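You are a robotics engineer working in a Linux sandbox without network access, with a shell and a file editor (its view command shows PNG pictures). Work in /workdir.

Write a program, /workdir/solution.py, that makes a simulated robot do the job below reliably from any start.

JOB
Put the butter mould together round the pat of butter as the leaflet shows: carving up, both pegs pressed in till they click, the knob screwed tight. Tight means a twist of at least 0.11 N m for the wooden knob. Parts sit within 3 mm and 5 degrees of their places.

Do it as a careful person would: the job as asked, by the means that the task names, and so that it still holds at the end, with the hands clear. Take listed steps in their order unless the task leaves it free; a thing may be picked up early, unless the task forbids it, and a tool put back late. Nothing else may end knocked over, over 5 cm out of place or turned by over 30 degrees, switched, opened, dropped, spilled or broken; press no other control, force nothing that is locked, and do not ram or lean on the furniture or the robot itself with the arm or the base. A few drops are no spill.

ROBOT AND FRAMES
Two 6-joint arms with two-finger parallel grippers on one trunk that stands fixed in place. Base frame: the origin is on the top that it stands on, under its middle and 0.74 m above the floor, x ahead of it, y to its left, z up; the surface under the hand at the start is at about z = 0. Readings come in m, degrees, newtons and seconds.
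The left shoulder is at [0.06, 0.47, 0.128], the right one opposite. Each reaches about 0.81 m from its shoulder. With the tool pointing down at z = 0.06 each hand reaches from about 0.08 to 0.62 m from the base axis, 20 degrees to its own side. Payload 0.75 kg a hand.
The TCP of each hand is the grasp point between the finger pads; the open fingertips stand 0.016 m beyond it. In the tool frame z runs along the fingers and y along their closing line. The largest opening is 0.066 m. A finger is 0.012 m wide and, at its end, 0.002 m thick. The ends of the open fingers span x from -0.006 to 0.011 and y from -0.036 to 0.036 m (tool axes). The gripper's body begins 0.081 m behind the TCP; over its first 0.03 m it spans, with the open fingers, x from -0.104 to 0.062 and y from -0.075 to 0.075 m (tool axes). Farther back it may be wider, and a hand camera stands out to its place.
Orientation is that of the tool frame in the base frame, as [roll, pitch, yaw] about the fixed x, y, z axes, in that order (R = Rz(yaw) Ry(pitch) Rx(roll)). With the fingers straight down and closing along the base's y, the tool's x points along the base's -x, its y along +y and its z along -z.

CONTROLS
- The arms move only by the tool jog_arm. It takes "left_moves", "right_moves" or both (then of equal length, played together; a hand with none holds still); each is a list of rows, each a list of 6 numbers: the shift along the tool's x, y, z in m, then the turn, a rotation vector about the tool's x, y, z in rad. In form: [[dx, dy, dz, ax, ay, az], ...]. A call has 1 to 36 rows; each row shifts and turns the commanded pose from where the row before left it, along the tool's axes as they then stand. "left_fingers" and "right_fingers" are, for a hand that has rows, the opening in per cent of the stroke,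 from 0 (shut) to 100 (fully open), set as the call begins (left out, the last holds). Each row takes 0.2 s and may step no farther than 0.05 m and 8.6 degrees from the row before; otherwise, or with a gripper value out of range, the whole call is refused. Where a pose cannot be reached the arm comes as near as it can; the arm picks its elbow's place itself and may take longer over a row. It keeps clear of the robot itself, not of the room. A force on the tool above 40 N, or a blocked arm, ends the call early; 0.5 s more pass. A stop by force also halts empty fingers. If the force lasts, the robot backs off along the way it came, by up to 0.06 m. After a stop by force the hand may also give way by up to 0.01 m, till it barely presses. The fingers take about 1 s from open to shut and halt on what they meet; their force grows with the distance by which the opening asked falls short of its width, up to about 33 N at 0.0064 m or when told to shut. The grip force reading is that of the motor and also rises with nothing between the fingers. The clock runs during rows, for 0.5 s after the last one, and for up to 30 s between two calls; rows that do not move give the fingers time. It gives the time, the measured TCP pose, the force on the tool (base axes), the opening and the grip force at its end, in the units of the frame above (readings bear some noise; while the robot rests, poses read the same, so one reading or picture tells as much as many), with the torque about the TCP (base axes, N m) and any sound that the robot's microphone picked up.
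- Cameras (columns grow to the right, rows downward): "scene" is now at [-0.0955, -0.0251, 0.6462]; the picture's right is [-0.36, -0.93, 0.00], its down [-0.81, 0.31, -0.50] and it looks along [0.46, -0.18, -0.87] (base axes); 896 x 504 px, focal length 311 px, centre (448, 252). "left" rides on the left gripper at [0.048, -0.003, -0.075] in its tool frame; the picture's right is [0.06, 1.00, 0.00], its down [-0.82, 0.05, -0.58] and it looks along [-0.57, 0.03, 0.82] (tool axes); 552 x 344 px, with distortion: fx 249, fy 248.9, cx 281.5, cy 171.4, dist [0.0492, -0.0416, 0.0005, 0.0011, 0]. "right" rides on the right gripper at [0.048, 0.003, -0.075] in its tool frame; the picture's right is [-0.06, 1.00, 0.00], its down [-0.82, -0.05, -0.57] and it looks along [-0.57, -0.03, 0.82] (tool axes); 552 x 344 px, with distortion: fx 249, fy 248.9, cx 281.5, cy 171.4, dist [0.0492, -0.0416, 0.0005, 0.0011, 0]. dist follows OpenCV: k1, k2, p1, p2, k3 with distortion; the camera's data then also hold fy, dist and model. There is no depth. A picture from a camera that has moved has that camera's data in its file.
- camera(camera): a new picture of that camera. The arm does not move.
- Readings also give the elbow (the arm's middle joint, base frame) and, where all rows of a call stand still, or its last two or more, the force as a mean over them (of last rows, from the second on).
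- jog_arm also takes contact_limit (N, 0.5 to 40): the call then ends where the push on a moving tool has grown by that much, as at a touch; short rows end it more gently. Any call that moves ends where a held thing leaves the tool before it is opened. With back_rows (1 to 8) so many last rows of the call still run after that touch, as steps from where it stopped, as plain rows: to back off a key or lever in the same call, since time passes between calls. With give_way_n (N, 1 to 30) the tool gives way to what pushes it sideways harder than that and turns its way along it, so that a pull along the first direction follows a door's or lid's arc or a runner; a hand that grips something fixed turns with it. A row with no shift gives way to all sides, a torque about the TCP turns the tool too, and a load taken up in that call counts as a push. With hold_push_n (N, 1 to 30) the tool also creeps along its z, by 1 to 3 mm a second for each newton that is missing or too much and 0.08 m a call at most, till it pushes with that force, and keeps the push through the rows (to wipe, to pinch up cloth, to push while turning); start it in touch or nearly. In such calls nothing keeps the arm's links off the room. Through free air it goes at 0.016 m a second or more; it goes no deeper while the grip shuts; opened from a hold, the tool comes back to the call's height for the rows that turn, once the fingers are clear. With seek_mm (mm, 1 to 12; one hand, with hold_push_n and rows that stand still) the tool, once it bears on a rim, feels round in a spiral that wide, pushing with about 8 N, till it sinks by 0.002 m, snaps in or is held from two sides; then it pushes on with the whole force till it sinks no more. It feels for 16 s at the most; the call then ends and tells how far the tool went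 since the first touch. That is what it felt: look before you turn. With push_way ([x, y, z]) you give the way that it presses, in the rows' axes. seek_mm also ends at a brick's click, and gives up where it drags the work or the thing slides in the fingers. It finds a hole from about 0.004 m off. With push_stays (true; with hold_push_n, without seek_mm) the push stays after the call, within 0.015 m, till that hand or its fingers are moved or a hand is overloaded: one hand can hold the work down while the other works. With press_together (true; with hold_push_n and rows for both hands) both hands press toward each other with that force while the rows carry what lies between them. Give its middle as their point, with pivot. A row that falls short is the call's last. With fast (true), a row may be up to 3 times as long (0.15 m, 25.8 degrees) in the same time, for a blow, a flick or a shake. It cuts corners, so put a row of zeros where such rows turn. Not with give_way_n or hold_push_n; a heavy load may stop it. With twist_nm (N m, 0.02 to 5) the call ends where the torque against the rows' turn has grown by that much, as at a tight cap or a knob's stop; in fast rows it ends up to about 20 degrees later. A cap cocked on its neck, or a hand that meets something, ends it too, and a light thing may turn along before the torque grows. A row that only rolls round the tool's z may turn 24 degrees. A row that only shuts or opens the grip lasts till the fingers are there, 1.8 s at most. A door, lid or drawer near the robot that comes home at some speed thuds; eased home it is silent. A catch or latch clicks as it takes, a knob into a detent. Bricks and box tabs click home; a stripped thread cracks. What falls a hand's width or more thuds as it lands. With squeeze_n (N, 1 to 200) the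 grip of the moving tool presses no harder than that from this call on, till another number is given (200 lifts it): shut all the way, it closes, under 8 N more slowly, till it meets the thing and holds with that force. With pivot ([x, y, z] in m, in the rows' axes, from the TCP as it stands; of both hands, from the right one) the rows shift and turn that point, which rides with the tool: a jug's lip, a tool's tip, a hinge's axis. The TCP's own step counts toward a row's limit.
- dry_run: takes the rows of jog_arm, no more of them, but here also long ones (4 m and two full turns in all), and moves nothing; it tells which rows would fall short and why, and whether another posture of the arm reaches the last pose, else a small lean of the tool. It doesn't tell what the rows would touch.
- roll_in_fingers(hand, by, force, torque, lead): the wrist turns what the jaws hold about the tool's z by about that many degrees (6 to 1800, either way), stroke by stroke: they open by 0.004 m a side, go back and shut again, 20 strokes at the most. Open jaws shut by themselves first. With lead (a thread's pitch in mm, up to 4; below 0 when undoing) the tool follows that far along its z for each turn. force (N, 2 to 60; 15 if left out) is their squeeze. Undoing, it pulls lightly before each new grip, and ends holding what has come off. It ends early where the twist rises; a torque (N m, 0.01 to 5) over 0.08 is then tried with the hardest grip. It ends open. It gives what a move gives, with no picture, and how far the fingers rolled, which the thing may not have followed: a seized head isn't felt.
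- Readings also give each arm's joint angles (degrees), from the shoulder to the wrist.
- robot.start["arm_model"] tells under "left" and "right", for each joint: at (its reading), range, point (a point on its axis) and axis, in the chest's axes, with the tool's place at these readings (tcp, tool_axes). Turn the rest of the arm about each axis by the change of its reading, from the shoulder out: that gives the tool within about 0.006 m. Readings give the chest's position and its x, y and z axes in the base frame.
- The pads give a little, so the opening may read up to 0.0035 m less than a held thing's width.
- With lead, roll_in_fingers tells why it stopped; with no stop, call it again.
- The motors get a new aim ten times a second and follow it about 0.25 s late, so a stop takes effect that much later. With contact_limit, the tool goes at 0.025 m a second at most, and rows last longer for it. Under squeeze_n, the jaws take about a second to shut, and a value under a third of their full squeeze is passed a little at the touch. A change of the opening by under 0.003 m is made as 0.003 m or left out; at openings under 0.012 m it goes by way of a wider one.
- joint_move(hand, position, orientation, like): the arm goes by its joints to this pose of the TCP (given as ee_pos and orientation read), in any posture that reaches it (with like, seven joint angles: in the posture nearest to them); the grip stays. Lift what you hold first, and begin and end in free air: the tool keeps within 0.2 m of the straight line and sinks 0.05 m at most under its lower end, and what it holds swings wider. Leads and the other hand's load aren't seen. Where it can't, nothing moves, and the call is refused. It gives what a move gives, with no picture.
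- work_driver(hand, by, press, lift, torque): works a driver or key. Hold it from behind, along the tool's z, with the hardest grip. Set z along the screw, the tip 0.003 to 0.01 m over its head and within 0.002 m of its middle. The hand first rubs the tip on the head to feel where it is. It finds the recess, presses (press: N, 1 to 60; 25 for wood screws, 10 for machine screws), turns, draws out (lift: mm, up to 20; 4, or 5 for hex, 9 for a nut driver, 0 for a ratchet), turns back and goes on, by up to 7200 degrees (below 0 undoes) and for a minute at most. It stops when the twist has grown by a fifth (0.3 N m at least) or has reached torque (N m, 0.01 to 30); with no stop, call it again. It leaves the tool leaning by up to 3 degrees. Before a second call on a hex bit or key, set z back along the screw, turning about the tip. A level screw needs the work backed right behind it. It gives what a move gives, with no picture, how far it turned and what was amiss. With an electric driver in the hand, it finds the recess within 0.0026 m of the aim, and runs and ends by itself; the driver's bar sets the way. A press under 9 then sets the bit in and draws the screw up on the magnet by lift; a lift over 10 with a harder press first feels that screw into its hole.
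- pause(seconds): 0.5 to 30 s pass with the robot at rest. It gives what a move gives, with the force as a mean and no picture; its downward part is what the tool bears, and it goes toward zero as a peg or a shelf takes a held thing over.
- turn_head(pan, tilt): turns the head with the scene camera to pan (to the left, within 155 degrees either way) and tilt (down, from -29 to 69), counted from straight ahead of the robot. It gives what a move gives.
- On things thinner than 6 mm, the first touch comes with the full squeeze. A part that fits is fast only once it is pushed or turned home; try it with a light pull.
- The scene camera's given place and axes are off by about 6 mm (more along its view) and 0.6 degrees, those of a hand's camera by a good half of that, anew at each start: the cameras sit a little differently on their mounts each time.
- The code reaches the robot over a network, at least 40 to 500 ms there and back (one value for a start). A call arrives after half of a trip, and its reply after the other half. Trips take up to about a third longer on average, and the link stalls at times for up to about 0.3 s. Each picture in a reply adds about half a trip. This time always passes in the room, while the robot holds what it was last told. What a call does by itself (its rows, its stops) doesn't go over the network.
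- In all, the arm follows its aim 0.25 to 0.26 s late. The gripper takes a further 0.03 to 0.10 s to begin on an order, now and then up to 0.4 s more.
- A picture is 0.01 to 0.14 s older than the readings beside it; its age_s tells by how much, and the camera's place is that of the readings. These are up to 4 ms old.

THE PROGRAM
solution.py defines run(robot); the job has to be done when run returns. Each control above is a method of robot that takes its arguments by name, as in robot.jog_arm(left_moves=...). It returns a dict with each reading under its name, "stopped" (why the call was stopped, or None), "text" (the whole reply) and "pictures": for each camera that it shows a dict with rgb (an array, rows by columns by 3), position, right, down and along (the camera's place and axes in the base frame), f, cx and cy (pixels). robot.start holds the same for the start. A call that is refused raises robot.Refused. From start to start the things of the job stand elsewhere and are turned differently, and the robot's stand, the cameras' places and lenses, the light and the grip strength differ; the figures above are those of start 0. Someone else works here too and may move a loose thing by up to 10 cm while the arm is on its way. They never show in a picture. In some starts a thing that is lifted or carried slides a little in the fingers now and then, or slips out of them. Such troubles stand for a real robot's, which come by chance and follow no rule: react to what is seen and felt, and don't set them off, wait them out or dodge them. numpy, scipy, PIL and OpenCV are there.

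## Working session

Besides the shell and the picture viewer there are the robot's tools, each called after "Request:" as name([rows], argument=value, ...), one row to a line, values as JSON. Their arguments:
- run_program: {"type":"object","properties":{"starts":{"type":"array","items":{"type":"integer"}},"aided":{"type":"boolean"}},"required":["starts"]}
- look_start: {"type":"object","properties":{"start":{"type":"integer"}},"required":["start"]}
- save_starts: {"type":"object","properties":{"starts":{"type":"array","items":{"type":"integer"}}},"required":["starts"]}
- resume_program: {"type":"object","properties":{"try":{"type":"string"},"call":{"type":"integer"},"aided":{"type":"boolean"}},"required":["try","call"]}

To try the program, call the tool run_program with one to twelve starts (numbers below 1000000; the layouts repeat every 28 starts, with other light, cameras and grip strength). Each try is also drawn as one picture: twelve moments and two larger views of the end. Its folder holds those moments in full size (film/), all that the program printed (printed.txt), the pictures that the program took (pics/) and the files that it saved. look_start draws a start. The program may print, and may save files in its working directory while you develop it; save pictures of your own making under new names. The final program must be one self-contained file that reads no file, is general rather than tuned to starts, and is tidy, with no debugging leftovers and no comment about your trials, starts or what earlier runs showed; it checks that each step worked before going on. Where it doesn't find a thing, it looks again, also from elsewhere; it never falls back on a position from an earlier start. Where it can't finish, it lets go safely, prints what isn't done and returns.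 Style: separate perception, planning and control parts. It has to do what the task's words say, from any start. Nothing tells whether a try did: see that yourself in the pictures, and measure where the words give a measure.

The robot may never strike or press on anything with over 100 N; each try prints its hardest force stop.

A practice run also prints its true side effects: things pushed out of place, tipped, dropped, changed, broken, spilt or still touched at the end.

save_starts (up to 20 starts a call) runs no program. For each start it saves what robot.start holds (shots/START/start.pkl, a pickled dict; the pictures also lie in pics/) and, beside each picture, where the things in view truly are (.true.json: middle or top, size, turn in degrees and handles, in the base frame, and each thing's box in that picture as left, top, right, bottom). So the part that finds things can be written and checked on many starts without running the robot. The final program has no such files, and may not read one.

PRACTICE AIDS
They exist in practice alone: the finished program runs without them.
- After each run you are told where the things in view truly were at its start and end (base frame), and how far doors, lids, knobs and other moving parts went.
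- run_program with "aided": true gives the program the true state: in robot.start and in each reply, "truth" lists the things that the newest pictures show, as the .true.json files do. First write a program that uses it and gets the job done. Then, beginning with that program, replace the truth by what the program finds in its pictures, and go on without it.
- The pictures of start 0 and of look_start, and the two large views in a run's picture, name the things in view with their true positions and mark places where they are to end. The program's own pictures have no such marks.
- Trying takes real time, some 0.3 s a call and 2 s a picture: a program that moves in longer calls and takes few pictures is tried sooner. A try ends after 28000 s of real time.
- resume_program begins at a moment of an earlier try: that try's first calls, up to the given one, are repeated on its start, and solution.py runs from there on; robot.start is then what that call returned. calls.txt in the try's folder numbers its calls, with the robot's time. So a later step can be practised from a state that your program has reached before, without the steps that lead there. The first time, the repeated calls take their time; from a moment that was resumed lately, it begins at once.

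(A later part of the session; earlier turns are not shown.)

```bash
cd /workdir && cat src/f_planning.py
```

```text
# ======================================================================
# Planning
# ======================================================================

# Ways to grip: a point on the surface, the way in, the closing line, the width, how deep the
# fingertips go, how far the grip may shift along the edge and in what steps, and the largest lean.
GRIPS = {
    "block": [((0, 0, 0), -Z, Y, 59, 7, 36, 12, 50)],
    "butter": [((0, 0, 0), -Z, Y, 54, 21, 16, 8, 60)],
    "side": [((0, 0, 0), -Z, Y, 12, 11, 36, 18, 60)],
    "end": [((0, 0, 0), -Z, X, 8, 12, 22, 11, 60)],
    "yoke": [((0, 0, 0), -Z, X, 16, 11, 30, 15, 60)]
    + [((8 * face, 0, -7), -face * X, Z, 14, 12, 28, 14, 40) for face in (1, -1)]
    + [((8 * face, 48 * leg, -27), -face * X, Y, 10, 12, 0, 1, 30) for face in (1, -1) for leg in (1, -1)],
    "peg": [((0, 0, 0), -Z, Y, 18, 14, 0, 1, 60)],
    "plate": [((0, 0, 0), -Z, Y, 58, 6.5, 36, 12, 50)],
    "knob": [((0, 0, 0), -Z, Y, 32, 15, 0, 1, 60)],
}


class Mouth:
    """An opening without a lead-in, which a part enters corner first.

    The part comes leaning, so that one corner is lowest. That corner dips into the opening well inside
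    its rim, slides against the walls and stays there while the part sinks and comes upright.
    """

    def __init__(self, height, depth, corner, lean, inset, beyond, sides=(1, -1)):
        self.height, self.depth, self.corner = height * MM, depth * MM, np.array(corner) * MM
        self.lean, self.inset, self.beyond = np.array(lean) * DEG, np.array(inset) * MM, np.array(beyond) * MM
        self.choices = list(itertools.product((1, -1) if lean[1] else [1], sides if lean[0] else [1]))

    def pose(self, signs, depth, lean=1, pressed=None):
        """The part's pose in its seat's frame, with the chosen corner so far below the rim."""
        corner = self.corner * [*signs, 1]
        rotation = turn(self.lean * [-signs[1], signs[0], signs[0] * signs[1]] * lean)
        aside = -self.inset if pressed is None else pressed * self.beyond
        return frame(rotation, corner + np.r_[aside * signs, self.height - depth] - rotation @ corner)

    def way_in(self, signs, dip):
        """The poses that catch the corner in the opening, and those that then take the part down."""
        caught = min(dip + 3 * MM, 0.7 * self.depth)
        return ([self.pose(signs, dip), self.pose(signs, dip, 1, 1), self.pose(signs, caught, 0.8, 0.85)],
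                [self.pose(signs, (caught + self.depth) / 2, 0.3, 0.5), self.pose(signs, self.depth, 0, 0)])

    def sunk(self, signs, pose):
        """How far below the rim the corner is, with the part at this pose in its seat's frame."""
        return self.height + self.corner[2] - carry(pose, self.corner[None] * [*signs, 1])[0, 2]


# The openings on each part's way into its seat: the height over the seat at which the part meets the rim, how
# deep it then goes, its corner, its lean, the corner's inset from the walls and how far beyond them it is aimed.
MOUTHS = {
    "block": [Mouth(4, 5.5, (49.5, 29.5, -12), (4, 2.5, 0), (3, 3), (2.5, 2.5))],
    "butter": [],
    "side": [Mouth(10, 11, (30, 4, -72), (18, 3, 1), (3, 3), (3, 3), sides=[-1])],
    "end": [Mouth(62, 14, (4, 34.5, -62), (4, 18, -1.3), (2.5, 2.2), (2.5, 1.5))],
    "yoke": [Mouth(28, 12, (0, 43, -34), (3, 0, 0), (0, -2.5), (0, -2)),
             Mouth(8, 9.5, (8, 0, -14), (0, 10, 0), (2.5, 0), (2.5, 0))],
    "peg": [],
    "plate": [Mouth(14, 5, (49, 29, -12), (4, 2.5, 0), (2.5, 2.5), (1.5, 1.5))],
    "knob": [],
}

# How far above its seat a part is clear of the mould, and how much higher it waits.
ENTRY = {"butter": 0, "peg": 81 * MM, "knob": 8 * MM, **{kind: ways[0].height for kind, ways in MOUTHS.items() if ways}}
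HOVER = 14 * MM

# How far a part rises out of its rack, and how far above its seat it is let go.
RISE = {"end": 0.03, "peg": 0.05}
LET_GO = {"plate": 9 * MM, "peg": 4.5 * MM}

RELAY_COST, HANDOVER_COST = 8, 12

# How far a hand's camera looks aside from the fingers' line to see just past their tips.
SIGHT = 21 * DEG


class Grasp:
    """The tool's pose in a part's frame, the part's width between the fingers and how wide they come."""

    def __init__(self, tool, width, gap=14 * MM, cost=0.0):
        self.tool, self.width, self.cost = tool, width, cost
        self.opening = min(FULL_OPENING, width + gap)
        self.release = min(FULL_OPENING, width + 6 * MM)


class Route:
    """The (arm, grasp) pairs that hold a part in turn, to its seat or to a stop on the table."""

    def __init__(self, cost=np.inf, part=None, seat=None, holds=(), stop=None):
        self.cost, self.part, self.seat, self.holds, self.stop = cost, part, seat, holds, stop

    def __lt__(self, other):
        return self.cost < other.cost


def first(items):
    return items[0]


@functools.lru_cache(None)
def grasps_of(kind, cramped=False):
    """The grasps of a kind of part, the best first; for cramped places also shallow and narrow ones."""
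    found = []
    styles = [(1, 14, 0)] + cramped * [(1, 8, 2), (0.6, 14, 3), (0.6, 8, 5)]
    for point, way, closing, width, depth, reach, step, most in GRIPS[kind]:
        for shift, lean, side, (share, gap, price) in itertools.product(
                span(reach, step), span(most, 10) * DEG, (1, -1), styles):
            z = turn(closing * lean) @ way
            rotation = np.array([np.cross(side * closing, z), side * closing, z]).T
            deep = share * depth - 3 * abs(np.sin(lean))
            tip = point + np.cross(closing, way) * shift + way * deep + (z - way * np.cos(lean)) * min(5, deep / 2)
            middle = X * FINGER_END[0] if kind == "knob" else 0
            tool = frame(rotation, tip * MM - rotation @ (FINGER_END - middle))
            price += (lean / (35 * DEG)) ** 2 + (shift / (1.1 * step)) ** 2 + abs(point[1]) / 12
            found.append(Grasp(tool, width * MM, gap * MM, price))
    return sorted(found, key=lambda grasp: grasp.cost)


def clearance(points, room, things, far=0.03):
    """The least room that the points have to spare from the things."""
    least = far
    for shape, pose in things:
        local = (points - pose[:3, 3]) @ pose[:3, :3]
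        near = ((local > shape.bounds[0] - far) & (local < shape.bounds[1] + far)).all(1)
        if near.any():
            least = min(least, (box_distance(local[near], shape.boxes) - room[near]).min())
    return least


def hand_clearance(tool, opening, things, far=0.03):
    _, points, room = hand_model(round(opening, 3))
    return clearance(carry(tool, points), room, things, far)


def arm_at(arm, tool, opening):
    """The hand and the forearm as things that are in the way."""
    elbow, wrist, _ = arm.kinematics.chain(arm.kinematics.solve(tool))
    along = unit(elbow - wrist)
    across = unit(np.cross(along, Z))
    return [hand_at(tool, opening), (FOREARM, frame(np.array([along, across, np.cross(along, across)]).T, wrist))]


def backed(tool, distance):
    return shifted(tool, -tool[:3, 2] * distance)


def strain(arm, tool):
    """A cost for the arm's posture at this pose: high when stretched or twisted, infinite out of reach."""
    q = arm.calibration.read_angles(arm.kinematics.solve(tool))
    if not (arm.kinematics.within_limits(q) and arm.kinematics.solve(tool)[2] > Kinematics.LOW[2]):
        return np.inf
    elbow, forearm, wrist, roll = q[2:] / DEG
    return (max(0, 60 - elbow) / 25) ** 2 + (forearm / 70) ** 2 + (max(0, 35 - wrist) / 15) ** 2 + (roll / 200) ** 2


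def crowding(room):
    return np.inf if room < 0.5 * MM else (2 * MM / room) ** 1.5


def aimed(arm, target, tilt, lean, spin, distance):
    """A tool pose whose camera looks at the target past the fingertips; angles from the arm's own line."""
    toward = target - arm.kinematics.shoulder
    rotation = (turn(Z * np.arctan2(toward[1], toward[0])) @ turn(-Y * tilt * DEG) @ turn(X * lean * DEG)
                @ np.diag([-1.0, 1, -1]) @ turn(Z * spin * DEG))
    return looking(arm, rotation, target, distance)


def looking(arm, rotation, target, distance):
    sight = arm.calibration.mount[:3, 3] + distance * turn(-Y * SIGHT) @ Z
    return frame(rotation, target - rotation @ sight)


def travel(q, other):
    """About how far the hand moves between two postures."""
    return np.abs(q - other) @ [0.6, 0.6, 0.5, 0.25, 0.25, 0.12]


def postures_between(q, other):
    return list(np.linspace(q, other, int(travel(q, other) / 0.015) + 2)[1:-1])


def detour(start, end, free):
    """Postures round what blocks the straight way, from random trees that grow at both ends; None if there are none."""
    chance, trees = np.random.default_rng(0), ([[start]], [[end]])

    def linked(q, other):
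        return all(map(free, postures_between(q, other)))

    for k in range(600):
        grown, other = trees[k % 2], trees[1 - k % 2]
        aim = start + (end - start) * chance.random() + chance.normal(size=6) * [15, 15, 20, 30, 25, 40] * DEG
        branch = min(grown, key=lambda b: travel(b[-1], aim))
        q = branch[-1] + (aim - branch[-1]) * min(1, 0.15 / travel(branch[-1], aim))
        if free(q) and linked(branch[-1], q):
            grown.append(branch + [q])
            across = min(other, key=lambda b: travel(b[-1], q))
            if linked(q, across[-1]):
                corners, path = (grown[-1] + across[::-1])[::1 - 2 * (k % 2)], [start]
                while len(corners) > 1:
                    skip = next(n for n in range(len(corners) - 1, 0, -1) if n == 1 or linked(corners[0], corners[n]))
                    path += postures_between(corners[0], corners[skip]) + [corners[skip]]
                    corners = corners[skip:]
                return path
    return None


def doubt(information, arms):
    """How unsure a fit with this information leaves the points at the ends of the arms, above all in height."""
    covariance = np.linalg.inv(information + weights(spread([2, 2, 4], 2)))
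    return np.sqrt(np.mean([np.diag(lever(arm) @ covariance @ lever(arm).T)[:3] @ [1, 1, 3] for arm in arms]))


class Planner:
    """Chooses arms, grasps and paths."""

    def __init__(self, world, arms):
        self.world, self.arms = world, arms

    def other(self, arm):
        return self.arms[arm is self.arms[0]]

    def obstacles(self, *but):
        return self.world.things(*but) + [TABLE, STANDS]

    def beside(self, arm):
        """The other arm and what it holds."""
        other = self.other(arm)
        held = [(other.part.shape, other.tool @ other.grip)] if other.part else []
        return arm_at(other, other.tool, other.opening) + held

    # ---- paths

    def load(self, arm, opening=None):
        """Points of the hand and of what it holds, in the tool's frame, with the room they need."""
        _, points, room = hand_model(round(arm.opening if opening is None else opening, 3))
        if arm.part is None:
            return points, room
        held = carry(arm.grip, arm.part.shape.skin)
        return np.r_[points, held], np.r_[room, np.zeros(len(held))]

    def raised(self, arm, q, height, points):
        """Postures from q upward till all the points are above the height."""
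        path = [q]
        while len(path) < 30:
            tool = arm.kinematics.forward(path[-1])
            if carry(tool, points)[:, 2].min() >= height:
                break
            step = arm.kinematics.solve(shifted(tool, Z * 0.015))
            if step[2] < min(path[-1][2], 45 * DEG) or step[4] > 115 * DEG:
                step = path[-1] - np.eye(6)[1] * 0.015 / np.linalg.norm(tool[:3, 3] - arm.kinematics.shoulder)
            path.append(step)
        return path

    def path(self, arm, goal):
        """Postures that take the arm and what it holds through free air to the goal."""
        points, room = self.load(arm)
        things = self.obstacles() + self.beside(arm)
        start, end = arm.kinematics.solve(arm.tool), arm.kinematics.solve(goal)
        ends = [(pose, clearance(carry(pose, points), room, things)) for pose in (arm.tool, goal)]

        def free(q):
            tool = arm.kinematics.forward(q)
            needed = min([margin] + [there - MM + 0.25 * apart(tool, pose)[0] for pose, there in ends])
            return clearance(carry(tool, points), room, things) > needed - (0.02 - margin) / 3

        for margin in (0.02, 0.008):
            for height in (0, 0.09, 0.12, 0.15, 0.19, 0.24, 0.3):
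                up, down = self.raised(arm, start, height, points), self.raised(arm, end, height, points)
                path = up + postures_between(up[-1], down[-1]) + down[::-1]
                if all(map(free, path)):
                    return path
            path = detour(start, end, lambda q: arm.kinematics.within_limits(q) and free(q))
            if path:
                return path
        raise Trouble(f"the {arm.name} arm has no free path")

    def view(self, arm, target, like=None, distance=0.2):
        """A pose from which the arm's camera sees the target, turned as `like` if that can be."""
        poses = [aimed(arm, target, tilt, 0, spin, distance) for tilt in (0, 15, 30, 45)
                 for spin in range(-150, 151, 50)]
        if like is not None:
            poses.append(looking(arm, like[:3, :3], target, distance))
        things = self.obstacles()
        costs = [0.3 * strain(arm, pose) + (0 if like is None else 2 * apart(pose, like)[1]) for pose in poses]
        for k in np.argsort(costs):
            if np.isfinite(costs[k]) and hand_clearance(poses[k], FULL_OPENING, things) > 0.015:
                return poses[k]
        if distance > 0.3:
            raise Trouble(f"the {arm.name} arm cannot look there")
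        return self.view(arm, target, like, distance + 0.04)

    def watch(self, holder, tools):
        """A pose from which the free arm's camera best measures the held part on the mould, at the first tool pose."""
        arm, base, shape = self.other(holder), self.world.base, holder.part.shape
        pose, (mould, members) = tools[0] @ holder.grip, self.world.mould()
        feet = carry(pose, box_points(shape.bounds, 1)[::2])
        target = 0.3 * carry(pose, shape.bounds.mean(0)[None])[0] + 0.4 * feet.mean(0) + 0.3 * base.pose[:3, 3]
        holding = [thing for tool in tools + [shifted(tools[0], Z * 0.03)]
                   for thing in arm_at(holder, tool, holder.opening)] + [(shape, pose)]
        obstacles, camera, options = self.obstacles(), copy.copy(arm.picture), []
        toward = target - arm.kinematics.shoulder
        for swing, slant, spin in itertools.product(span(60, 30), (35, 50, 65), span(180, 60)[1:]):
            rotation = (turn(Z * (np.arctan2(toward[1], toward[0]) + swing * DEG)) @ turn(-Y * slant * DEG)
                        @ np.diag([-1.0, 1, -1]) @ turn(Z * spin * DEG) @ turn(Y * SIGHT))
            for distance in (0.2, 0.24, 0.29):
                view = looking(arm, rotation, target, distance)
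                cost = strain(arm, view)
                if (cost < 6 and hand_clearance(view, FULL_OPENING, holding) > 0.025
                        and hand_clearance(view, FULL_OPENING, obstacles) > 0.015):
                    options.append((cost, view))
                    break
        best, hidden = (np.inf, None), self.world.things(*members) + [hand_at(tools[0], holder.opening)]
        for cost, view in sorted(options, key=first)[:40]:
            camera.pose = view @ arm.calibration.mount
            unsure = np.hypot(doubt(telling(camera, shape, pose, hidden + [(mould, base.pose)]), feet - pose[:3, 3]),
                              doubt(telling(camera, mould, base.pose, hidden + [(shape, pose)]), feet - base.pose[:3, 3]))
            best = min(best, (unsure * (1 + cost / 20), view), key=first)
        dbg("watch", len(options), best[0] / MM)
        if best[1] is None:
            raise Trouble(f"the {arm.name} arm cannot watch")
        return best[1]

    # ---- grasps

    def lift_of(self, part, pose):
        """How far the part must rise from this pose to be clear of what is round it."""
        points, things = carry(pose, part.shape.skin), self.obstacles(part)
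        return next((lift for lift in np.arange(0.015, 0.11, 0.005)
                     if clearance(points + Z * lift, 0 * points[:, 0], things) > 0.008), 0.11)

    def pick(self, arm, part, grasp, pose=None):
        """The cost of taking the part so, where it is or at the given pose, and the tool's pose for it."""
        pose = part.pose if pose is None else pose
        things, options = self.obstacles(part) + [(part.shape, pose)], []
        for alike in ALIKE[part.kind] if part.shape.profile is not None else ROUND[:1]:
            tool = pose @ alike @ grasp.tool
            if tool[2, 2] < -0.4 and abs(tool[2, 1]) < 0.3:
                options.append((strain(arm, tool) + 0.3 * strain(arm, shifted(tool, Z * RISE.get(part.kind, 0.02))), tool))
        best = (np.inf, None)
        for cost, tool in sorted(options, key=first):
            if cost < best[0]:
                poses = [backed(tool, back) for back in (0, 0.015, 0.035)]
                cost += crowding(min(hand_clearance(pose, grasp.opening, things) for pose in poses))
                best = min(best, (cost, tool), key=first)
        return best

    def corners(self, arm, tool, place, mouth):
        """The corners with which a part, held with the tool so, can enter the mouth, with their costs; best first."""
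        seat, options = self.world.base.pose @ place, []
        for signs in mouth.choices:
            pose = seat @ mouth.pose(signs, 0) @ tool
            cost = strain(arm, pose) + 0.5 * strain(arm, shifted(pose, Z * HOVER)) + 3 * (1 + pose[2, 2])
            options.append((cost, signs))
        return sorted(options)

    def put(self, arm, part, grasp, seat):
        """The cost of seating the part with this grasp, and the part's pose in the base's frame then."""
        options = []
        for alike in ALIKE[part.kind]:
            tool = self.world.base.pose @ seat @ alike @ grasp.tool
            if tool[2, 2] < (-0.99 if part.kind == "knob" else -0.55) and np.isfinite(strain(arm, tool)):
                entries = [self.corners(arm, grasp.tool, seat @ alike, mouth)[0][0] for mouth in MOUTHS[part.kind]]
                entry = max(entries or [strain(arm, shifted(tool, Z * (ENTRY[part.kind] + HOVER)))])
                options.append((strain(arm, tool) + 0.5 * entry, tool, seat @ alike))
        best, things = (np.inf, None), self.obstacles(part)
        for cost, tool, place in sorted(options, key=first):
            if cost < best[0]:
                tool = shifted(tool, Z * LET_GO.get(part.kind, 0))
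                cost += min(crowding(hand_clearance(tool, grasp.release, things) + MM), 100)
                best = min(best, (cost, place), key=first)
        return best

    def meeting(self, giver, given, taker, taken):
        """Where a part can pass from one grasp to the other: the cost and the part's pose."""
        way_a, way_b, best = given.tool[:3, 2], taken.tool[:3, 2], (np.inf, None)
        if not -0.45 < way_a @ way_b < 0.6 or apart(given.tool, taken.tool)[0] < 0.035:
            return best
        room = hand_clearance(taken.tool, taken.opening, [hand_at(given.tool, given.opening)])
        if room < 0.008:
            return best
        across, down = unit(way_b - way_a), unit(way_a + way_b)
        local = np.array([np.cross(across, -down), across, -down]).T
        facing = turn(Z * np.pi * (taker.name == "left"))
        middle = (given.tool[:3, 3] + taken.tool[:3, 3]) / 2
        for x, tip, swing in itertools.product((0.22, 0.3), (0, 20, -20), (0, 20)):
            rotation = turn(-Y * swing * DEG) @ turn(X * tip * DEG) @ facing @ local.T
            pose = frame(rotation, np.array([x, 0, 0.22]) - rotation @ middle)
            cost = strain(giver, pose @ given.tool) + strain(taker, pose @ taken.tool) + 0.03 / room
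            best = min(best, (cost, pose), key=first)
        return best

    def free_spots(self, part):
        """Upright poses on level ground with room round them, in reach of both arms; the best first."""
        things = self.world.things(part)[1:] + [STANDS, (Solid(SHAPES["board"].boxes[1:]), self.world.board)]
        found = []
        for x, y, yaw in itertools.product(span(0.2, 0.02) + 0.32, span(0.3, 0.02),
                                           [0] if part.shape.profile is not None else range(0, 180, 30)):
            pose = laid(part.shape, EYE, yaw * DEG, [x, y, 0])
            corners = carry(pose, box_points(part.shape.bounds + [[-0.008], [0.008]], 0.03))
            ground = ground_height(corners, self.world.board)
            if np.ptp(ground) == 0:
                room = clearance(corners + Z * ground[0], 0 * ground, things, 0.04)
                if room > 0.012:
                    found.append((np.hypot(x - 0.1, 1.5 * y) - 5 * room, shifted(pose, Z * ground[0])))
        return [pose for _, pose in sorted(found, key=first)]

    # ---- routes

    def starts(self, part, pose=None, cramped=False):
        """The ways to take the part, as cost, arm and grasp; the best first."""
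        if part.holder is not None and pose is None:
            return [(0, part.holder, part.holder.grasp())]
        options = [(self.pick(arm, part, grasp, pose)[0] + grasp.cost, arm, grasp)
                   for arm in self.arms for grasp in grasps_of(part.kind, cramped)]
        return sorted([option for option in options if np.isfinite(option[0])], key=first)

    def direct(self, part, starts, seat):
        best = Route()
        for cost, arm, grasp in starts:
            if cost < best.cost:
                best = min(best, Route(cost + self.put(arm, part, grasp, seat)[0], part, seat, [(arm, grasp)]))
        return best

    def by_table(self, part, starts, seat):
        """One hand puts the part down upright, to be taken again."""
        best, stops = Route(), [] if part.kind in RACKED else self.free_spots(part)
        for stop in stops[:6] + stops[6::len(stops) // 12 + 1]:
            for alike in ALIKE[part.kind] if part.shape.profile is None else ROUND[:1]:
                cost, hold = min([(cost + self.pick(arm, part, grasp, stop @ alike)[0], (arm, grasp))
                                  for cost, arm, grasp in starts[:12]], key=first)
                if cost + RELAY_COST < best.cost:
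                    onward = self.direct(part, self.starts(part, stop @ alike), seat)
                    best = min(best, Route(cost + RELAY_COST + onward.cost, part, seat, [hold], stop @ alike))
            if best.cost < RELAY_COST + 6:
                break
        return best

    def by_hands(self, part, starts, seat):
        """The part goes from hand to hand, and back if need be."""
        ends = [(self.put(arm, part, g, seat)[0] + g.cost, arm, g) for arm in self.arms for g in grasps_of(part.kind)]
        pairs = [(a[0] + b[0], a[1:], b[1:]) for a in starts for b in ends if np.isfinite(b[0])]
        best = Route()
        for cost, one, last in sorted(pairs, key=first):
            if one[0] is not last[0] and cost + HANDOVER_COST < best.cost:
                best = min(best, Route(cost + HANDOVER_COST + self.meeting(*one, *last)[0], part, seat, [one, last]))
        for cost, one, last in sorted(pairs, key=first)[:400:8]:
            for grasp in grasps_of(part.kind)[::3] if one[0] is last[0] and cost + 2 * HANDOVER_COST < best.cost else ():
                middle = self.other(one[0]), grasp
                more = self.meeting(*one, *middle)[0]
                if np.isfinite(more):
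                    more += self.meeting(*middle, *last)[0] + 2 * HANDOVER_COST
                    best = min(best, Route(cost + more, part, seat, [one, middle, last]))
        return best

    def route(self, parts, seats):
        """The cheapest way of one of the parts into one of the seats."""
        best = Route()
        for cramped in (False, True):
            starts = [self.starts(part, cramped=cramped) for part in parts]
            for way, price in ((self.direct, 0), (self.by_table, RELAY_COST), (self.by_hands, HANDOVER_COST)):
                for (part, options), seat in itertools.product(zip(parts, starts), seats):
                    if options and options[0][0] + price + 3 * (price > 0) < best.cost:
                        best = min(best, way(part, options, seat))
            if best.cost < 25:
                break
        if not np.isfinite(best.cost):
            raise Trouble(f"the hands cannot bring the {parts[0].kind} to its place")
        return best
```

```bash
cd /workdir && cat src/c_perception.py; cat dev/exp.py; cat dev/harness.py; cat dev/build.py
```

```text
# ======================================================================
# Perception
# ======================================================================

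# How many pixels a whole edge may be seen off its true place.
EDGE_BIAS = 0.35


class Picture:
    """A camera's picture together with the camera's pose."""

    def __init__(self, data):
        self.rgb = np.asarray(data["rgb"])
        self.focal = np.array([data["f"], data.get("fy") or data["f"]])
        self.centre = np.array([data["cx"], data["cy"]])
        self.distortion = np.zeros(5) if data.get("dist") is None else np.array(data["dist"], float)
        left, _, right = np.linalg.svd(np.array([data["right"], data["down"], data["along"]]).T)
        self.pose = frame(left @ right, data["position"])
        self.light = cv2.GaussianBlur((self.rgb.astype(np.float32) / 255) ** 2.2, (0, 0), 0.6)
        self.clear = np.zeros(self.rgb.shape[:2], np.uint8)
        self.clear[3:-3, 3:-3] = 1
        self.fields = {}
        self.redness = np.log((self.light[..., 0] + 0.002) / (self.light[..., 2] + 0.002))
        self.warm = None

    def pixels(self, points):
        local = (points - self.pose[:3, 3]) @ self.pose[:3, :3]
        depth = np.maximum(local[..., 2], MM)
        x, y = local[..., 0] / depth, local[..., 1] / depth
        r2 = np.minimum(x * x + y * y, 2.2)
        k1, k2, p1, p2, k3 = self.distortion
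        gain = 1 + r2 * (k1 + r2 * (k2 + r2 * k3))
        return np.stack([x * gain + 2 * p1 * x * y + p2 * (r2 + 2 * x * x),
                         y * gain + p1 * (r2 + 2 * y * y) + 2 * p2 * x * y], -1) * self.focal + self.centre

    @staticmethod
    def sample(image, pixels, how=cv2.INTER_LINEAR):
        flat = np.clip(pixels, -9, 9999).reshape(-1, 1, 2).astype(np.float32)
        rows = [cv2.remap(image, flat[k:k + 32000], None, how) for k in range(0, len(flat), 32000)]
        values = np.concatenate(rows) if rows else np.zeros((0,) + image.shape[2:])
        return values.reshape(pixels.shape[:-1] + image.shape[2:])

    def shows(self, pixels):
        return self.sample(self.clear, pixels, cv2.INTER_NEAREST) > 0

    def in_sight(self, points, others):
        """Which of the points are in the picture, with none of the other things before them."""
        keep = self.shows(self.pixels(points))
        for other, pose in others:
            back = inverse(pose)
            keep[keep] = ~behind(carry(back, points[keep]), carry(back, self.pose[None, :3, 3])[0], other.boxes)
        return keep

    def board_redness(self, board, others):
        points = carry(board, np.array(list(itertools.product(span(0.14, 0.01), span(0.4, 0.01), [MM]))))
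        return np.percentile(self.sample(self.redness, self.pixels(points[self.in_sight(points, others)])), 35)

    def mark_warm(self, board_redness):
        """Marks what has the colour of wood or butter, unlike the racks, the work board and the arms."""
        self.warm = np.clip((self.redness - board_redness - 0.6) / 0.3, 0, 1).astype(np.float32)

    def warmth(self, shape, poses, others):
        """For each pose, the share of the shape's face that has a part's colour."""
        core = thinned([shape.core], 60)[0]
        core = core[self.in_sight(carry(poses[len(poses) // 2], core), others)]
        if self.warm is None or len(core) < 6:
            return np.ones(len(poses))
        pixels = self.pixels(carry(poses, core))
        shown = self.shows(pixels)
        return (self.sample(self.warm, pixels) * shown).sum(1) / np.maximum(shown.sum(1), 1)

    def mask_fingers(self, tool, opening):
        share = np.linspace(0, 1, 8)[:, None]
        outer = FINGER_TIP + (FINGER_OUTER - FINGER_TIP) * share
        inner = FINGER_HEEL + (FINGER_INNER - FINGER_HEEL) * 1.15 * share
        rim = np.r_[inner[::-1], outer, FINGER_OUTER + Y * 0.07 * share]
        hidden = np.zeros_like(self.clear)
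        for side in (1, -1):
            polygon = self.pixels(carry(tool, on_finger(rim, side, opening)))
            polygon = np.r_[polygon, [[polygon[-1, 0], 2 * len(hidden)]]]
            cv2.fillPoly(hidden, [polygon.round().astype(np.int32)], 1)
        self.clear &= 1 - cv2.dilate(hidden, np.ones((7, 7), np.uint8))

    def edge_field(self, blur):
        """Each pixel's edge direction as a doubled angle, shorter where the edge is faint."""
        if blur not in self.fields:
            smooth = cv2.GaussianBlur(self.rgb.astype(np.float32), (0, 0), blur)
            gx, gy = cv2.Sobel(smooth, cv2.CV_32F, 1, 0) / 8, cv2.Sobel(smooth, cv2.CV_32F, 0, 1) / 8
            xx, xy, yy = (gx * gx).sum(2), (gx * gy).sum(2), (gy * gy).sum(2)
            field = np.dstack([xx - yy, 2 * xy]) / (xx + yy + 30 / blur ** 2)[..., None]
            self.fields[blur] = cv2.GaussianBlur(field * self.clear[..., None], (0, 0), 0.6 * blur)
        return self.fields[blur]

    def find_edges(self, pixels, normals, reach):
        """How far along its normal each pixel's edge lies, and how sure that is (0 to 1)."""
        offsets = span(reach + 1, 0.5)
        along = normals[:, None, None, ::-1] * [-1, 1] * np.array([-1.2, 0, 1.2])[:, None]
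        line = pixels[:, None] + offsets[:, None] * normals[:, None]
        light = np.maximum(self.sample(self.light, line[:, :, None] + along, cv2.INTER_CUBIC).mean(2), 0)
        slope = np.linalg.norm(light[:, 2:] - light[:, :-2], axis=2)
        shade = 255 * light ** (1 / 2.2)
        contrast = np.linalg.norm(shade[:, 3:-1] - shade[:, 1:-3], axis=2)
        before, middle, after = slope[:, :-2], slope[:, 1:-1], slope[:, 2:]
        contrast *= (middle >= before) & (middle > after) & self.shows(line[:, 2:-2])
        offsets = offsets[2:-2]
        best = np.arange(len(pixels)), np.argmax(np.sqrt(contrast) * np.exp(-(offsets / reach) ** 2), 1)
        curve = np.minimum(before[best] - 2 * middle[best] + after[best], -1e-9)
        fine = 0.5 * np.clip(0.5 * (before[best] - after[best]) / curve, -1, 1)
        return offsets[best[1]] + fine, np.clip((contrast[best] - 3) / 8, 0, 1)

    def silhouette(self, shape, pose):
        covered = np.zeros_like(self.clear)
        for bounds in shape.boxes:
            corners = self.pixels(carry(pose, box_points(bounds, 1))).clip(-2000, 3000)
            cv2.fillConvexPoly(covered, cv2.convexHull(corners.round().astype(np.int32)), 1)
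        return covered

    def projected_edges(self, pose, points, tangents):
        """Pixels and unit normals of edge points; poses may come in a stack."""
        pixels = self.pixels(carry(pose, points))
        along = unit(self.pixels(carry(pose, points + 0.1 * MM * tangents)) - pixels)
        return pixels, along[..., ::-1] * [-1, 1]


def edges_in_sight(picture, shape, pose, others=(), gap=0.0):
    """The shape's edge points, tangents and edge numbers that the picture should show.

    With `gap`, marks and edges that run closer to each other than so many pixels are left out.
    """
    eye = picture.pose[:3, 3]
    points, tangents, edge = shape.outline(carry(inverse(pose), eye[None])[0])
    placed = carry(pose, points)
    pixels, normals = picture.projected_edges(pose, points, tangents)
    keep = picture.in_sight(placed, others) & (np.abs((unit(placed - eye) * (tangents @ pose[:3, :3].T)).sum(1)) < 0.97)
    points, tangents, edge, pixels, normals = (a[keep] for a in (points, tangents, edge, pixels, normals))
    keep = (edge >= 0) | (gap == 0)
    if gap and len(points):
        a, b = cKDTree(pixels).query_pairs(gap + 3, output_type="ndarray").T
        across = np.abs(((pixels[a] - pixels[b]) * normals[a]).sum(1))
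        close = (edge[a] != edge[b]) & (np.abs((normals[a] * normals[b]).sum(1)) > 0.9)
        close &= (across < gap) & (across > 0.3)
        keep[a[close]] = keep[b[close]] = False
    return points[keep], tangents[keep], edge[keep]


def thinned(arrays, most):
    pick = np.linspace(0, len(arrays[0]) - 1, min(most, len(arrays[0]))).astype(int)
    return [array[pick] for array in arrays]


def edge_agreement(picture, edges, poses, blur):
    """For each pose, how well the picture's edges run along the given ones (-1 to 1)."""
    scores = []
    for first in range(0, len(poses), 1000):
        pixels, normals = picture.projected_edges(poses[first:first + 1000], *edges[:2])
        field = picture.sample(picture.edge_field(blur), pixels)
        nx, ny = normals[..., 0], normals[..., 1]
        scores.append((field[..., 0] * (nx * nx - ny * ny) + 2 * field[..., 1] * nx * ny).mean(1))
    return np.concatenate(scores)


def pose_grid(pose, shifts, turns=((0, 0, 0),)):
    """The pose under every combination of the shifts (three lists) and the turns."""
    shifts = np.array(list(itertools.product(*shifts)))
    poses = np.tile(pose, (len(turns), len(shifts), 1, 1))
    poses[..., :3, :3] = (turn(np.array(turns, float)) @ pose[:3, :3])[:, None]
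    poses[..., :3, 3] += shifts
    return poses.reshape(-1, 4, 4)


class Fit:
    """A pose that fits a picture, the share of its edges found there, and what they tell of the pose."""

    def __init__(self, pose, quality=0.0, count=0, information=np.zeros((6, 6))):
        self.pose, self.quality, self.count, self.information = pose, quality, count, information


def edge_slopes(picture, pose, points, normals):
    """The pixels of edge points, and how they move along their normals as the pose is nudged."""
    trials = np.array([pose] + [nudged(pose, 1e-6 * step) for step in np.eye(6)])
    pixels = picture.pixels(carry(trials, points))
    return pixels[0], ((pixels[1:] - pixels[0]) * normals).sum(-1).T / 1e-6


def weighed(slope, weight, edge):
    """The slopes times their weights, given that each edge as a whole may be seen a little off its place."""
    members = (edge == np.unique(edge)[:, None]) * weight
    shared = members @ slope / (members.sum(1) + EDGE_BIAS ** -2)[:, None]
    return slope * weight[:, None] - members.T @ shared


def telling(picture, shape, pose, others):
    """The information that a fit to this view would give."""
    points, tangents, edge = edges_in_sight(picture, shape, pose, others, gap=3)
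    if len(points) < 12:
        return np.zeros((6, 6))
    slope = edge_slopes(picture, pose, points, picture.projected_edges(pose, points, tangents)[1])[1]
    return slope.T @ weighed(slope, np.ones(len(edge)), edge)


def weights(sigma, axes=EYE):
    """The information in standard deviations along and about the given axes."""
    whiten = np.kron(np.eye(2), axes.T) / sigma[:, None]
    return whiten.T @ whiten


def fit_edges(picture, shape, pose, prior, others=(), reaches=(5, 3, 2, 1.5)):
    """Moves the pose till the shape's edges lie on the picture's; `prior` is the information that holds it back."""
    expected = pose
    for reach in reaches:
        points, tangents, edge = edges_in_sight(picture, shape, pose, others, gap=2.2 if reach <= 3 else 0)
        if len(points) < 12:
            return Fit(pose)
        pixels, normals = picture.projected_edges(pose, points, tangents)
        offset, sure = picture.find_edges(pixels, normals, reach)
        targets = pixels + normals * offset[:, None]
        for _ in range(4):
            pixels, slope = edge_slopes(picture, pose, points, normals)
            miss = ((pixels - targets) * normals).sum(1)
            pull = weighed(slope, sure / (1 + (miss / (0.2 * reach)) ** 2) / (0.4 * reach) ** 2, edge).T
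            change = np.linalg.solve(pull @ slope + prior, pull @ miss + prior @ difference(pose, expected))
            pose = nudged(pose, -change)
    say = np.sqrt((slope * np.linalg.solve(slope.T @ slope + prior, slope.T).T).sum(1))
    quality = np.average(sure * np.exp(-0.5 * (miss / 0.6) ** 2), weights=say)
    return Fit(pose, quality * min(1, 0.3 + picture.warmth(shape, pose[None], others)[0]), len(points), pull @ slope)


def best_fit(picture, shape, poses, prior, others=(), blur=1.5, tries=3):
    """Fits the shape, beginning from the most promising of the poses."""
    edges = thinned(edges_in_sight(picture, shape, poses[len(poses) // 2], others), 160)
    best = Fit(poses[len(poses) // 2])
    if len(edges[0]) < 12:
        return best
    scores = edge_agreement(picture, edges, poses, blur) + 0.5 * picture.warmth(shape, poses, others)
    probes = picture.pixels(carry(poses, thinned(edges, 5)[0]))
    for _ in range(tries):
        top = np.argmax(scores)
        fit = fit_edges(picture, shape, poses[top], prior, others)
        best = max(best, fit, key=lambda f: f.quality * min(1, 1.3 * f.count / len(edges[0])))
        scores[np.linalg.norm(probes - probes[top], axis=-1).mean(1) < 3 * blur] = -1
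        if best.quality > 0.92 or scores.max() < 0:
            break
    return best


def grip_prior(tool, pose, sigma):
    """The information on a held part's pose, from standard deviations at the pads and along the tool's axes."""
    at_pads = lever(carry(tool, PADS[None])[0] - pose[:3, 3])
    return at_pads.T @ weights(sigma, tool[:3, :3]) @ at_pads


def fit_held(picture, shape, tool, grip, slack, others):
    """Fits a part that may have slid by `slack` between the fingers, and swung about their closing line."""
    step = max(slack / 6, MM)
    shifts = pose_grid(np.eye(4), [span(slack, step), span(2 * MM, 2 * MM), span(slack, step)],
                       np.outer(span(slack / MM * 1.5 * DEG, step / MM * DEG), Y))
    pads = frame(position=PADS)
    return best_fit(picture, shape, tool @ pads @ shifts @ inverse(pads) @ grip,
                    grip_prior(tool, tool @ grip, spread([4, 2, 4], [1, 5, 1])), others, max(1.2, step / MM), 4)


def fuse(poses, priors, views):
    """The poses of some things that best suit their priors and their fits in the pictures of several cameras.

    A view holds a fit for each thing, and how far its camera's pose may be off, as seen at the first thing.
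    """
    blocks = np.eye(6 * (len(poses) + len(views))).reshape(-1, 6, 6 * (len(poses) + len(views)))
    rows = [(block, np.zeros(6), prior) for block, prior in zip(blocks, priors + [weights(s) for _, s in views])]
    steady = len(rows)
    for (fits, _), camera in zip(views, blocks[len(poses):]):
        for fit, pose, block in zip(fits, poses, blocks):
            if fit.quality > 0.5:
                rows.append((block + lever(pose[:3, 3] - poses[0][:3, 3]) @ camera, difference(fit.pose, pose),
                             fit.information))
    trust = np.ones(len(rows))
    for _ in range(8):
        change = np.linalg.solve(sum(t * a.T @ w @ a for t, (a, _, w) in zip(trust, rows)),
                                 sum(t * a.T @ w @ b for t, (a, b, w) in zip(trust, rows)))
        trust[steady:] = [1 / (1 + (a @ change - b) @ w @ (a @ change - b) / 30) for a, b, w in rows[steady:]]
    dbg("fuse", trust[steady:], blocks[-1] @ change / spread(1, 1))
    return [nudged(pose, block @ change) for pose, block in zip(poses, blocks)]


def ground_height(points, board):
    local = carry(inverse(board), points)
    return BOARD_TOP * np.all(np.abs(local[..., :2]) < SHAPES["board"].bounds[1, :2], -1)


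def laid(shape, lying, yaw, spot):
    """The level pose of a shape that lies in a given way with its middle over a spot."""
    corners = shape.bounds @ lying.T
    return frame(turn(Z * yaw), spot) @ frame(lying, -np.r_[corners.mean(0)[:2], corners[:, 2].min()])


def resting(shape, pose, board):
    """The pose in which the shape comes to rest there: flat, or leaning on the board's edge."""
    middle = carry(pose, shape.bounds.mean(0)[None])[0]
    points = carry(pose, shape.skin)
    points = points[points[:, 2] < middle[2]]
    arm = points - middle
    lift, roll, pitch = linprog([1, 0, 0], -np.c_[np.ones(len(arm)), arm[:, 1], -arm[:, 0]],
                                points[:, 2] - ground_height(points, board),
                                bounds=[(None, None), (-0.3, 0.3), (-0.3, 0.3)]).x
    tilt = turn([roll, pitch, 0])
    return frame(tilt @ pose[:3, :3], middle + Z * lift + tilt @ (pose[:3, 3] - middle))


def rests_near(shape, pose, board):
    """The resting poses that a slightly wrong idea of the board's edge leaves open."""
    found = []
    for shift in [(0, 0, 0), *itertools.product((0.012, -0.012), (0.012, -0.012), [0])]:
        rest = resting(shape, pose, shifted(board, shift))
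        new = all(apart(rest, other)[0] > 4 * MM or apart(rest, other)[1] > 4 * DEG for other in found)
        if new and apart(rest, pose)[1] < 0.29:
            found.append(rest)
    return found or [pose]


class Survey:
    """Finds the work board and the loose parts in a picture of the scene camera."""

    def __init__(self, picture):
        self.picture = picture
        logs = np.log(picture.light + 0.002)
        patch = np.array(list(itertools.product(span(0.1, 0.005) + 0.35, span(0.3, 0.005), [BOARD_TOP])))
        seen = picture.sample(logs, picture.pixels(patch)[picture.shows(picture.pixels(patch))])
        blue = seen[:, 2] - seen[:, 0]
        logs -= np.median(seen[blue >= np.percentile(blue, 70)], 0)
        self.tones = np.dstack([logs[..., 0] - logs[..., 1], logs[..., 2] - logs[..., 1], logs[..., 1]])

    def likeness(self, kind, others):
        """How much each pixel that shows none of the other things has the colour of this kind of part."""
        likeness = np.exp(-0.5 * (((self.tones - COLOURS[kind]) / [0.2, 0.22, 0.8]) ** 2).sum(2))
        for shape, pose in others:
            if shape is not SHAPES["board"]:
                likeness *= 1 - self.picture.silhouette(shape, pose)
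        return likeness.astype(np.float32)

    def board(self):
        poses = pose_grid(at(350, 0, 12), (span(0.1, 0.005), span(0.2, 0.005), [0]),
                          Z * span(6 * DEG, 1 * DEG)[:, None])
        return best_fit(self.picture, SHAPES["board"], poses, weights(spread([20, 20, 10], [1, 1, 5])))

    def merit(self, shape, pose, likeness, others):
        """Rewards edges and colour where the pose has them, and punishes the colour round about."""
        edges = edges_in_sight(self.picture, shape, pose, others)
        if len(edges[0]) < 12:
            return 0
        inside = self.picture.silhouette(shape, pose)
        around = cv2.dilate(inside, np.ones((15, 15))) - cv2.dilate(inside, np.ones((3, 3)))
        colour = ((likeness * inside).sum() - (likeness ** 2 * around).sum()) / inside.sum()
        return edge_agreement(self.picture, edges, pose[None], 0.8)[0] + colour

    def candidates(self, shape, lying, board, likeness):
        """The likeliest level poses of a part that lies in a given way, by colour and edges."""
        picture, found = self.picture, []
        places = np.array(list(itertools.product(span(0.3, 0.005) + 0.35, span(0.6, 0.005), [0])))
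        places[:, 2] = ground_height(places, board)
        density = picture.sample(cv2.GaussianBlur(likeness, (0, 0), 5),
                                 picture.pixels(places + 0.7 * Z * np.ptp((shape.bounds @ lying.T)[:, 2])))
        spots = places[density > 0.3 * density.max()]
        tiles = np.unique(np.floor(spots[:, :2] / 0.12), axis=0, return_inverse=True)[1].ravel()
        round_part = shape.profile is not None and lying is EYE
        yaws = [0] if round_part else np.arange(0, 180 if lying is EYE else 360, 6)
        for tile, yaw in itertools.product(np.unique(tiles), yaws):
            poses = np.tile(laid(shape, lying, yaw * DEG, np.zeros(3)), (np.sum(tiles == tile), 1, 1))
            poses[:, :3, 3] += spots[tiles == tile]
            edges = thinned(edges_in_sight(picture, shape, poses[len(poses) // 2]), 70)
            if len(edges[0]) > 12:
                inside = picture.pixels(carry(poses, thinned([shape.core], 30)[0]))
                scores = edge_agreement(picture, edges, poses, 1.2) + 0.7 * picture.sample(likeness, inside).mean(1)
                found += [(scores[k], poses[k]) for k in np.argsort(-scores)[:2]]
        chosen = []
        for _, pose in sorted(found, key=lambda item: -item[0])[:100]:
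            if all(apart(pose, other)[0] > 0.008 or apart(pose, other)[1] > 10 * DEG for other in chosen):
                chosen.append(pose)
        return chosen[:6]

    def near(self, shape, pose, likeness, others):
        prior = weights(spread([10, 10, 1], [1, 1, 8]))
        pose = fit_edges(self.picture, shape, pose, prior, others, reaches=(4, 3, 2, 1.5)).pose
        return Fit(pose, self.merit(shape, pose, likeness, others))

    def find(self, kind, board, others):
        """The best fit of a kind of part anywhere but in the places of the other things."""
        shape, best = SHAPES[kind], Fit(None)
        likeness = self.likeness(kind, others)
        for lying in LYING.get(kind, [EYE]):
            for pose in self.candidates(shape, lying, board, likeness):
                for rest in rests_near(shape, pose, board):
                    best = max(best, self.near(shape, rest, likeness, others), key=lambda fit: fit.quality)
        return best
from built import *
import built,harness,time,pickle
from harness import save
S=spread(1,1)
RESUME=('042_start29','s4')
def main(job):
    a,b=job.arms; f=job.fitter; place=job.place
    def truth(r):
        return [t['yaw'] for t in r.get('truth',[]) if t['name'] in('wooden knob','butter mould base')]
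    def show(t,r=None): 
        r=r or job.robot.last; print(t,'Mz',r['left_moment'][2],'G',r['left_grasp_force'],(r['stopped'] or '')[:60],r.get('heard') or '',truth(r),end=' | ')
    a.reach(f.tool_for(a,place,at(0,0,-1,150)),2*MM)
    y0=-150
    for sq in (10,13,17,200):
        a.fingers(0.04); a.fingers(0,squeeze_n=sq); print('\nsq',sq)
        for y1 in range(y0+7,y0+71,7):
            qs=[a.calibration.read_angles(a.kinematics.solve(f.tool_for(a,place,at(0,0,-1,-y)))) for y in np.linspace(y0,y1,3)[1:]]; y0=y1
            r=a.jog([a.led(q,np.eye(6)[5],2) for q in qs]); show(y1,r)
    b.look(); show('end',a.wait(1))
import pickle,time,os,traceback,importlib,io,sys,cv2,numpy as np
np.set_printoptions(precision=2,suppress=True,linewidth=200)
import built
def packed(r):
    r=dict(r); r.pop('truth',None)
    if r.get('pictures'): r['pictures']={k:{**d,'rgb':cv2.imencode('.png',np.asarray(d['rgb']))[1]} for k,d in r['pictures'].items()}
    return r
def unpacked(r):
    for d in (r.get('pictures') or {}).values(): d['rgb']=cv2.imdecode(d['rgb'],-1)
    return r
def read_log(run):
    f=open(run+'/log.pkl','rb'); st=unpacked(pickle.load(f)); L=[]
    try:
        while True: L.append(pickle.load(f))
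    except (EOFError,pickle.UnpicklingError): return st,L
class Proxy:
    """Counts and logs the calls."""
    def __init__(s,robot,n=0):
        s.r=robot; s.n=n; s.start=robot.start; s.Refused=robot.Refused; s.clock=robot.start.get('clock',0); s.job=None; s.real=0
        s.log=open('log.pkl','wb'); pickle.dump(packed(robot.start),s.log)
    def __getattr__(s,name):
        if name.startswith('__'): raise AttributeError(name)
        def f(**k):
            t=time.time(); r=getattr(s.r,name)(**k); s.n+=1; built.CALL[0]=s.n; s.clock=r.get('clock',s.clock); s.real+=time.time()-t
            s.last=r; s.dt=time.time()-t
            if r.get('stopped') or r.get('heard'): built.dbg('EVENT',name,r.get('stopped'),r.get('heard'))
            pickle.dump((s.n,name,k,packed(r),snapshot(s.job) if name=='camera' else None),s.log); s.log.flush(); return r
        return f
def bare(d):
    p=built.Picture.__new__(built.Picture); p.__dict__.update(d); p.clear=cv2.imdecode(d['clear'],-1); return p
class P(pickle.Pickler):
    def persistent_id(s,o):
        if isinstance(o,Proxy): return 'robot'
        if isinstance(o,built.Shape):
            for k,v in built.SHAPES.items():
                if v is o: return k
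    def reducer_override(s,o):
        if isinstance(o,built.Picture): return bare,({**{k:getattr(o,k) for k in('focal','centre','distortion','pose')},'clear':cv2.imencode('.png',o.clear)[1]},)
        return NotImplemented
class U(pickle.Unpickler):
    robot=None
    def persistent_load(s,k): return s.robot if k=='robot' else built.SHAPES[k]
def snapshot(job):
    b=io.BytesIO(); P(b).dump(job); return b.getvalue()
def restore(data,robot=None):
    u=U(io.BytesIO(data)); u.robot=robot; return u.load()
def save(job,name):
    pickle.dump((job.robot.n,snapshot(job)),open(f'ck_{name}.pkl','wb')); built.dbg(f'[ck {name} call {job.robot.n} t={job.robot.clock:.0f} real {time.time()-T0:.0f} robot {job.robot.real:.0f} cpu {time.process_time():.0f}]')
def run(robot):
    global T0; T0=time.time()
    import exp
    p=Proxy(robot); built.OUT[0]=open('dbg.txt','w',buffering=1)
    if exp.RESUME:
        p.n,data=pickle.load(open(f'/workdir/runs/{exp.RESUME[0]}/ck_{exp.RESUME[1]}.pkl','rb')); job=restore(data,p)
    else: job=built.Job(p)
    p.job=job
    try: exp.main(job)
    except BaseException as e:
        traceback.print_exc(file=built.OUT[0]); print('EXC',repr(e),[f'{f.name}:{f.lineno}' for f in traceback.extract_tb(e.__traceback__)[2:]])
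    finally:
        save(job,'last'); print(f'[last call {p.n} real {time.time()-T0:.0f}]')
import glob,sys,re
src=''.join(open(f).read() for f in sorted(glob.glob('/workdir/src/[a-z]_*.py')))
DBG='''
QUIET=[False]; OUT=[None]; CALL=[0]
def dbg(*a):
    if not QUIET[0]: print(CALL[0],*[round(float(x),2) if isinstance(x,(float,np.floating)) else x for x in a],file=OUT[0])
'''
open('/workdir/dev/built.py','w').write(src+DBG)
final=re.sub(r'(?m)^ *dbg\(.*\n','',src)
compile(src,'built','exec'); compile(final,'final','exec'); open('/workdir/dev/final.py','w').write(final)
if len(sys.argv)>1 and sys.argv[1]=='final': open('/workdir/solution.py','w').write(final)
else: open('/workdir/solution.py','w').write("import sys\nsys.path.insert(0,'/workdir/dev')\nimport harness\ndef run(robot):\n    harness.run(robot)\n")
```

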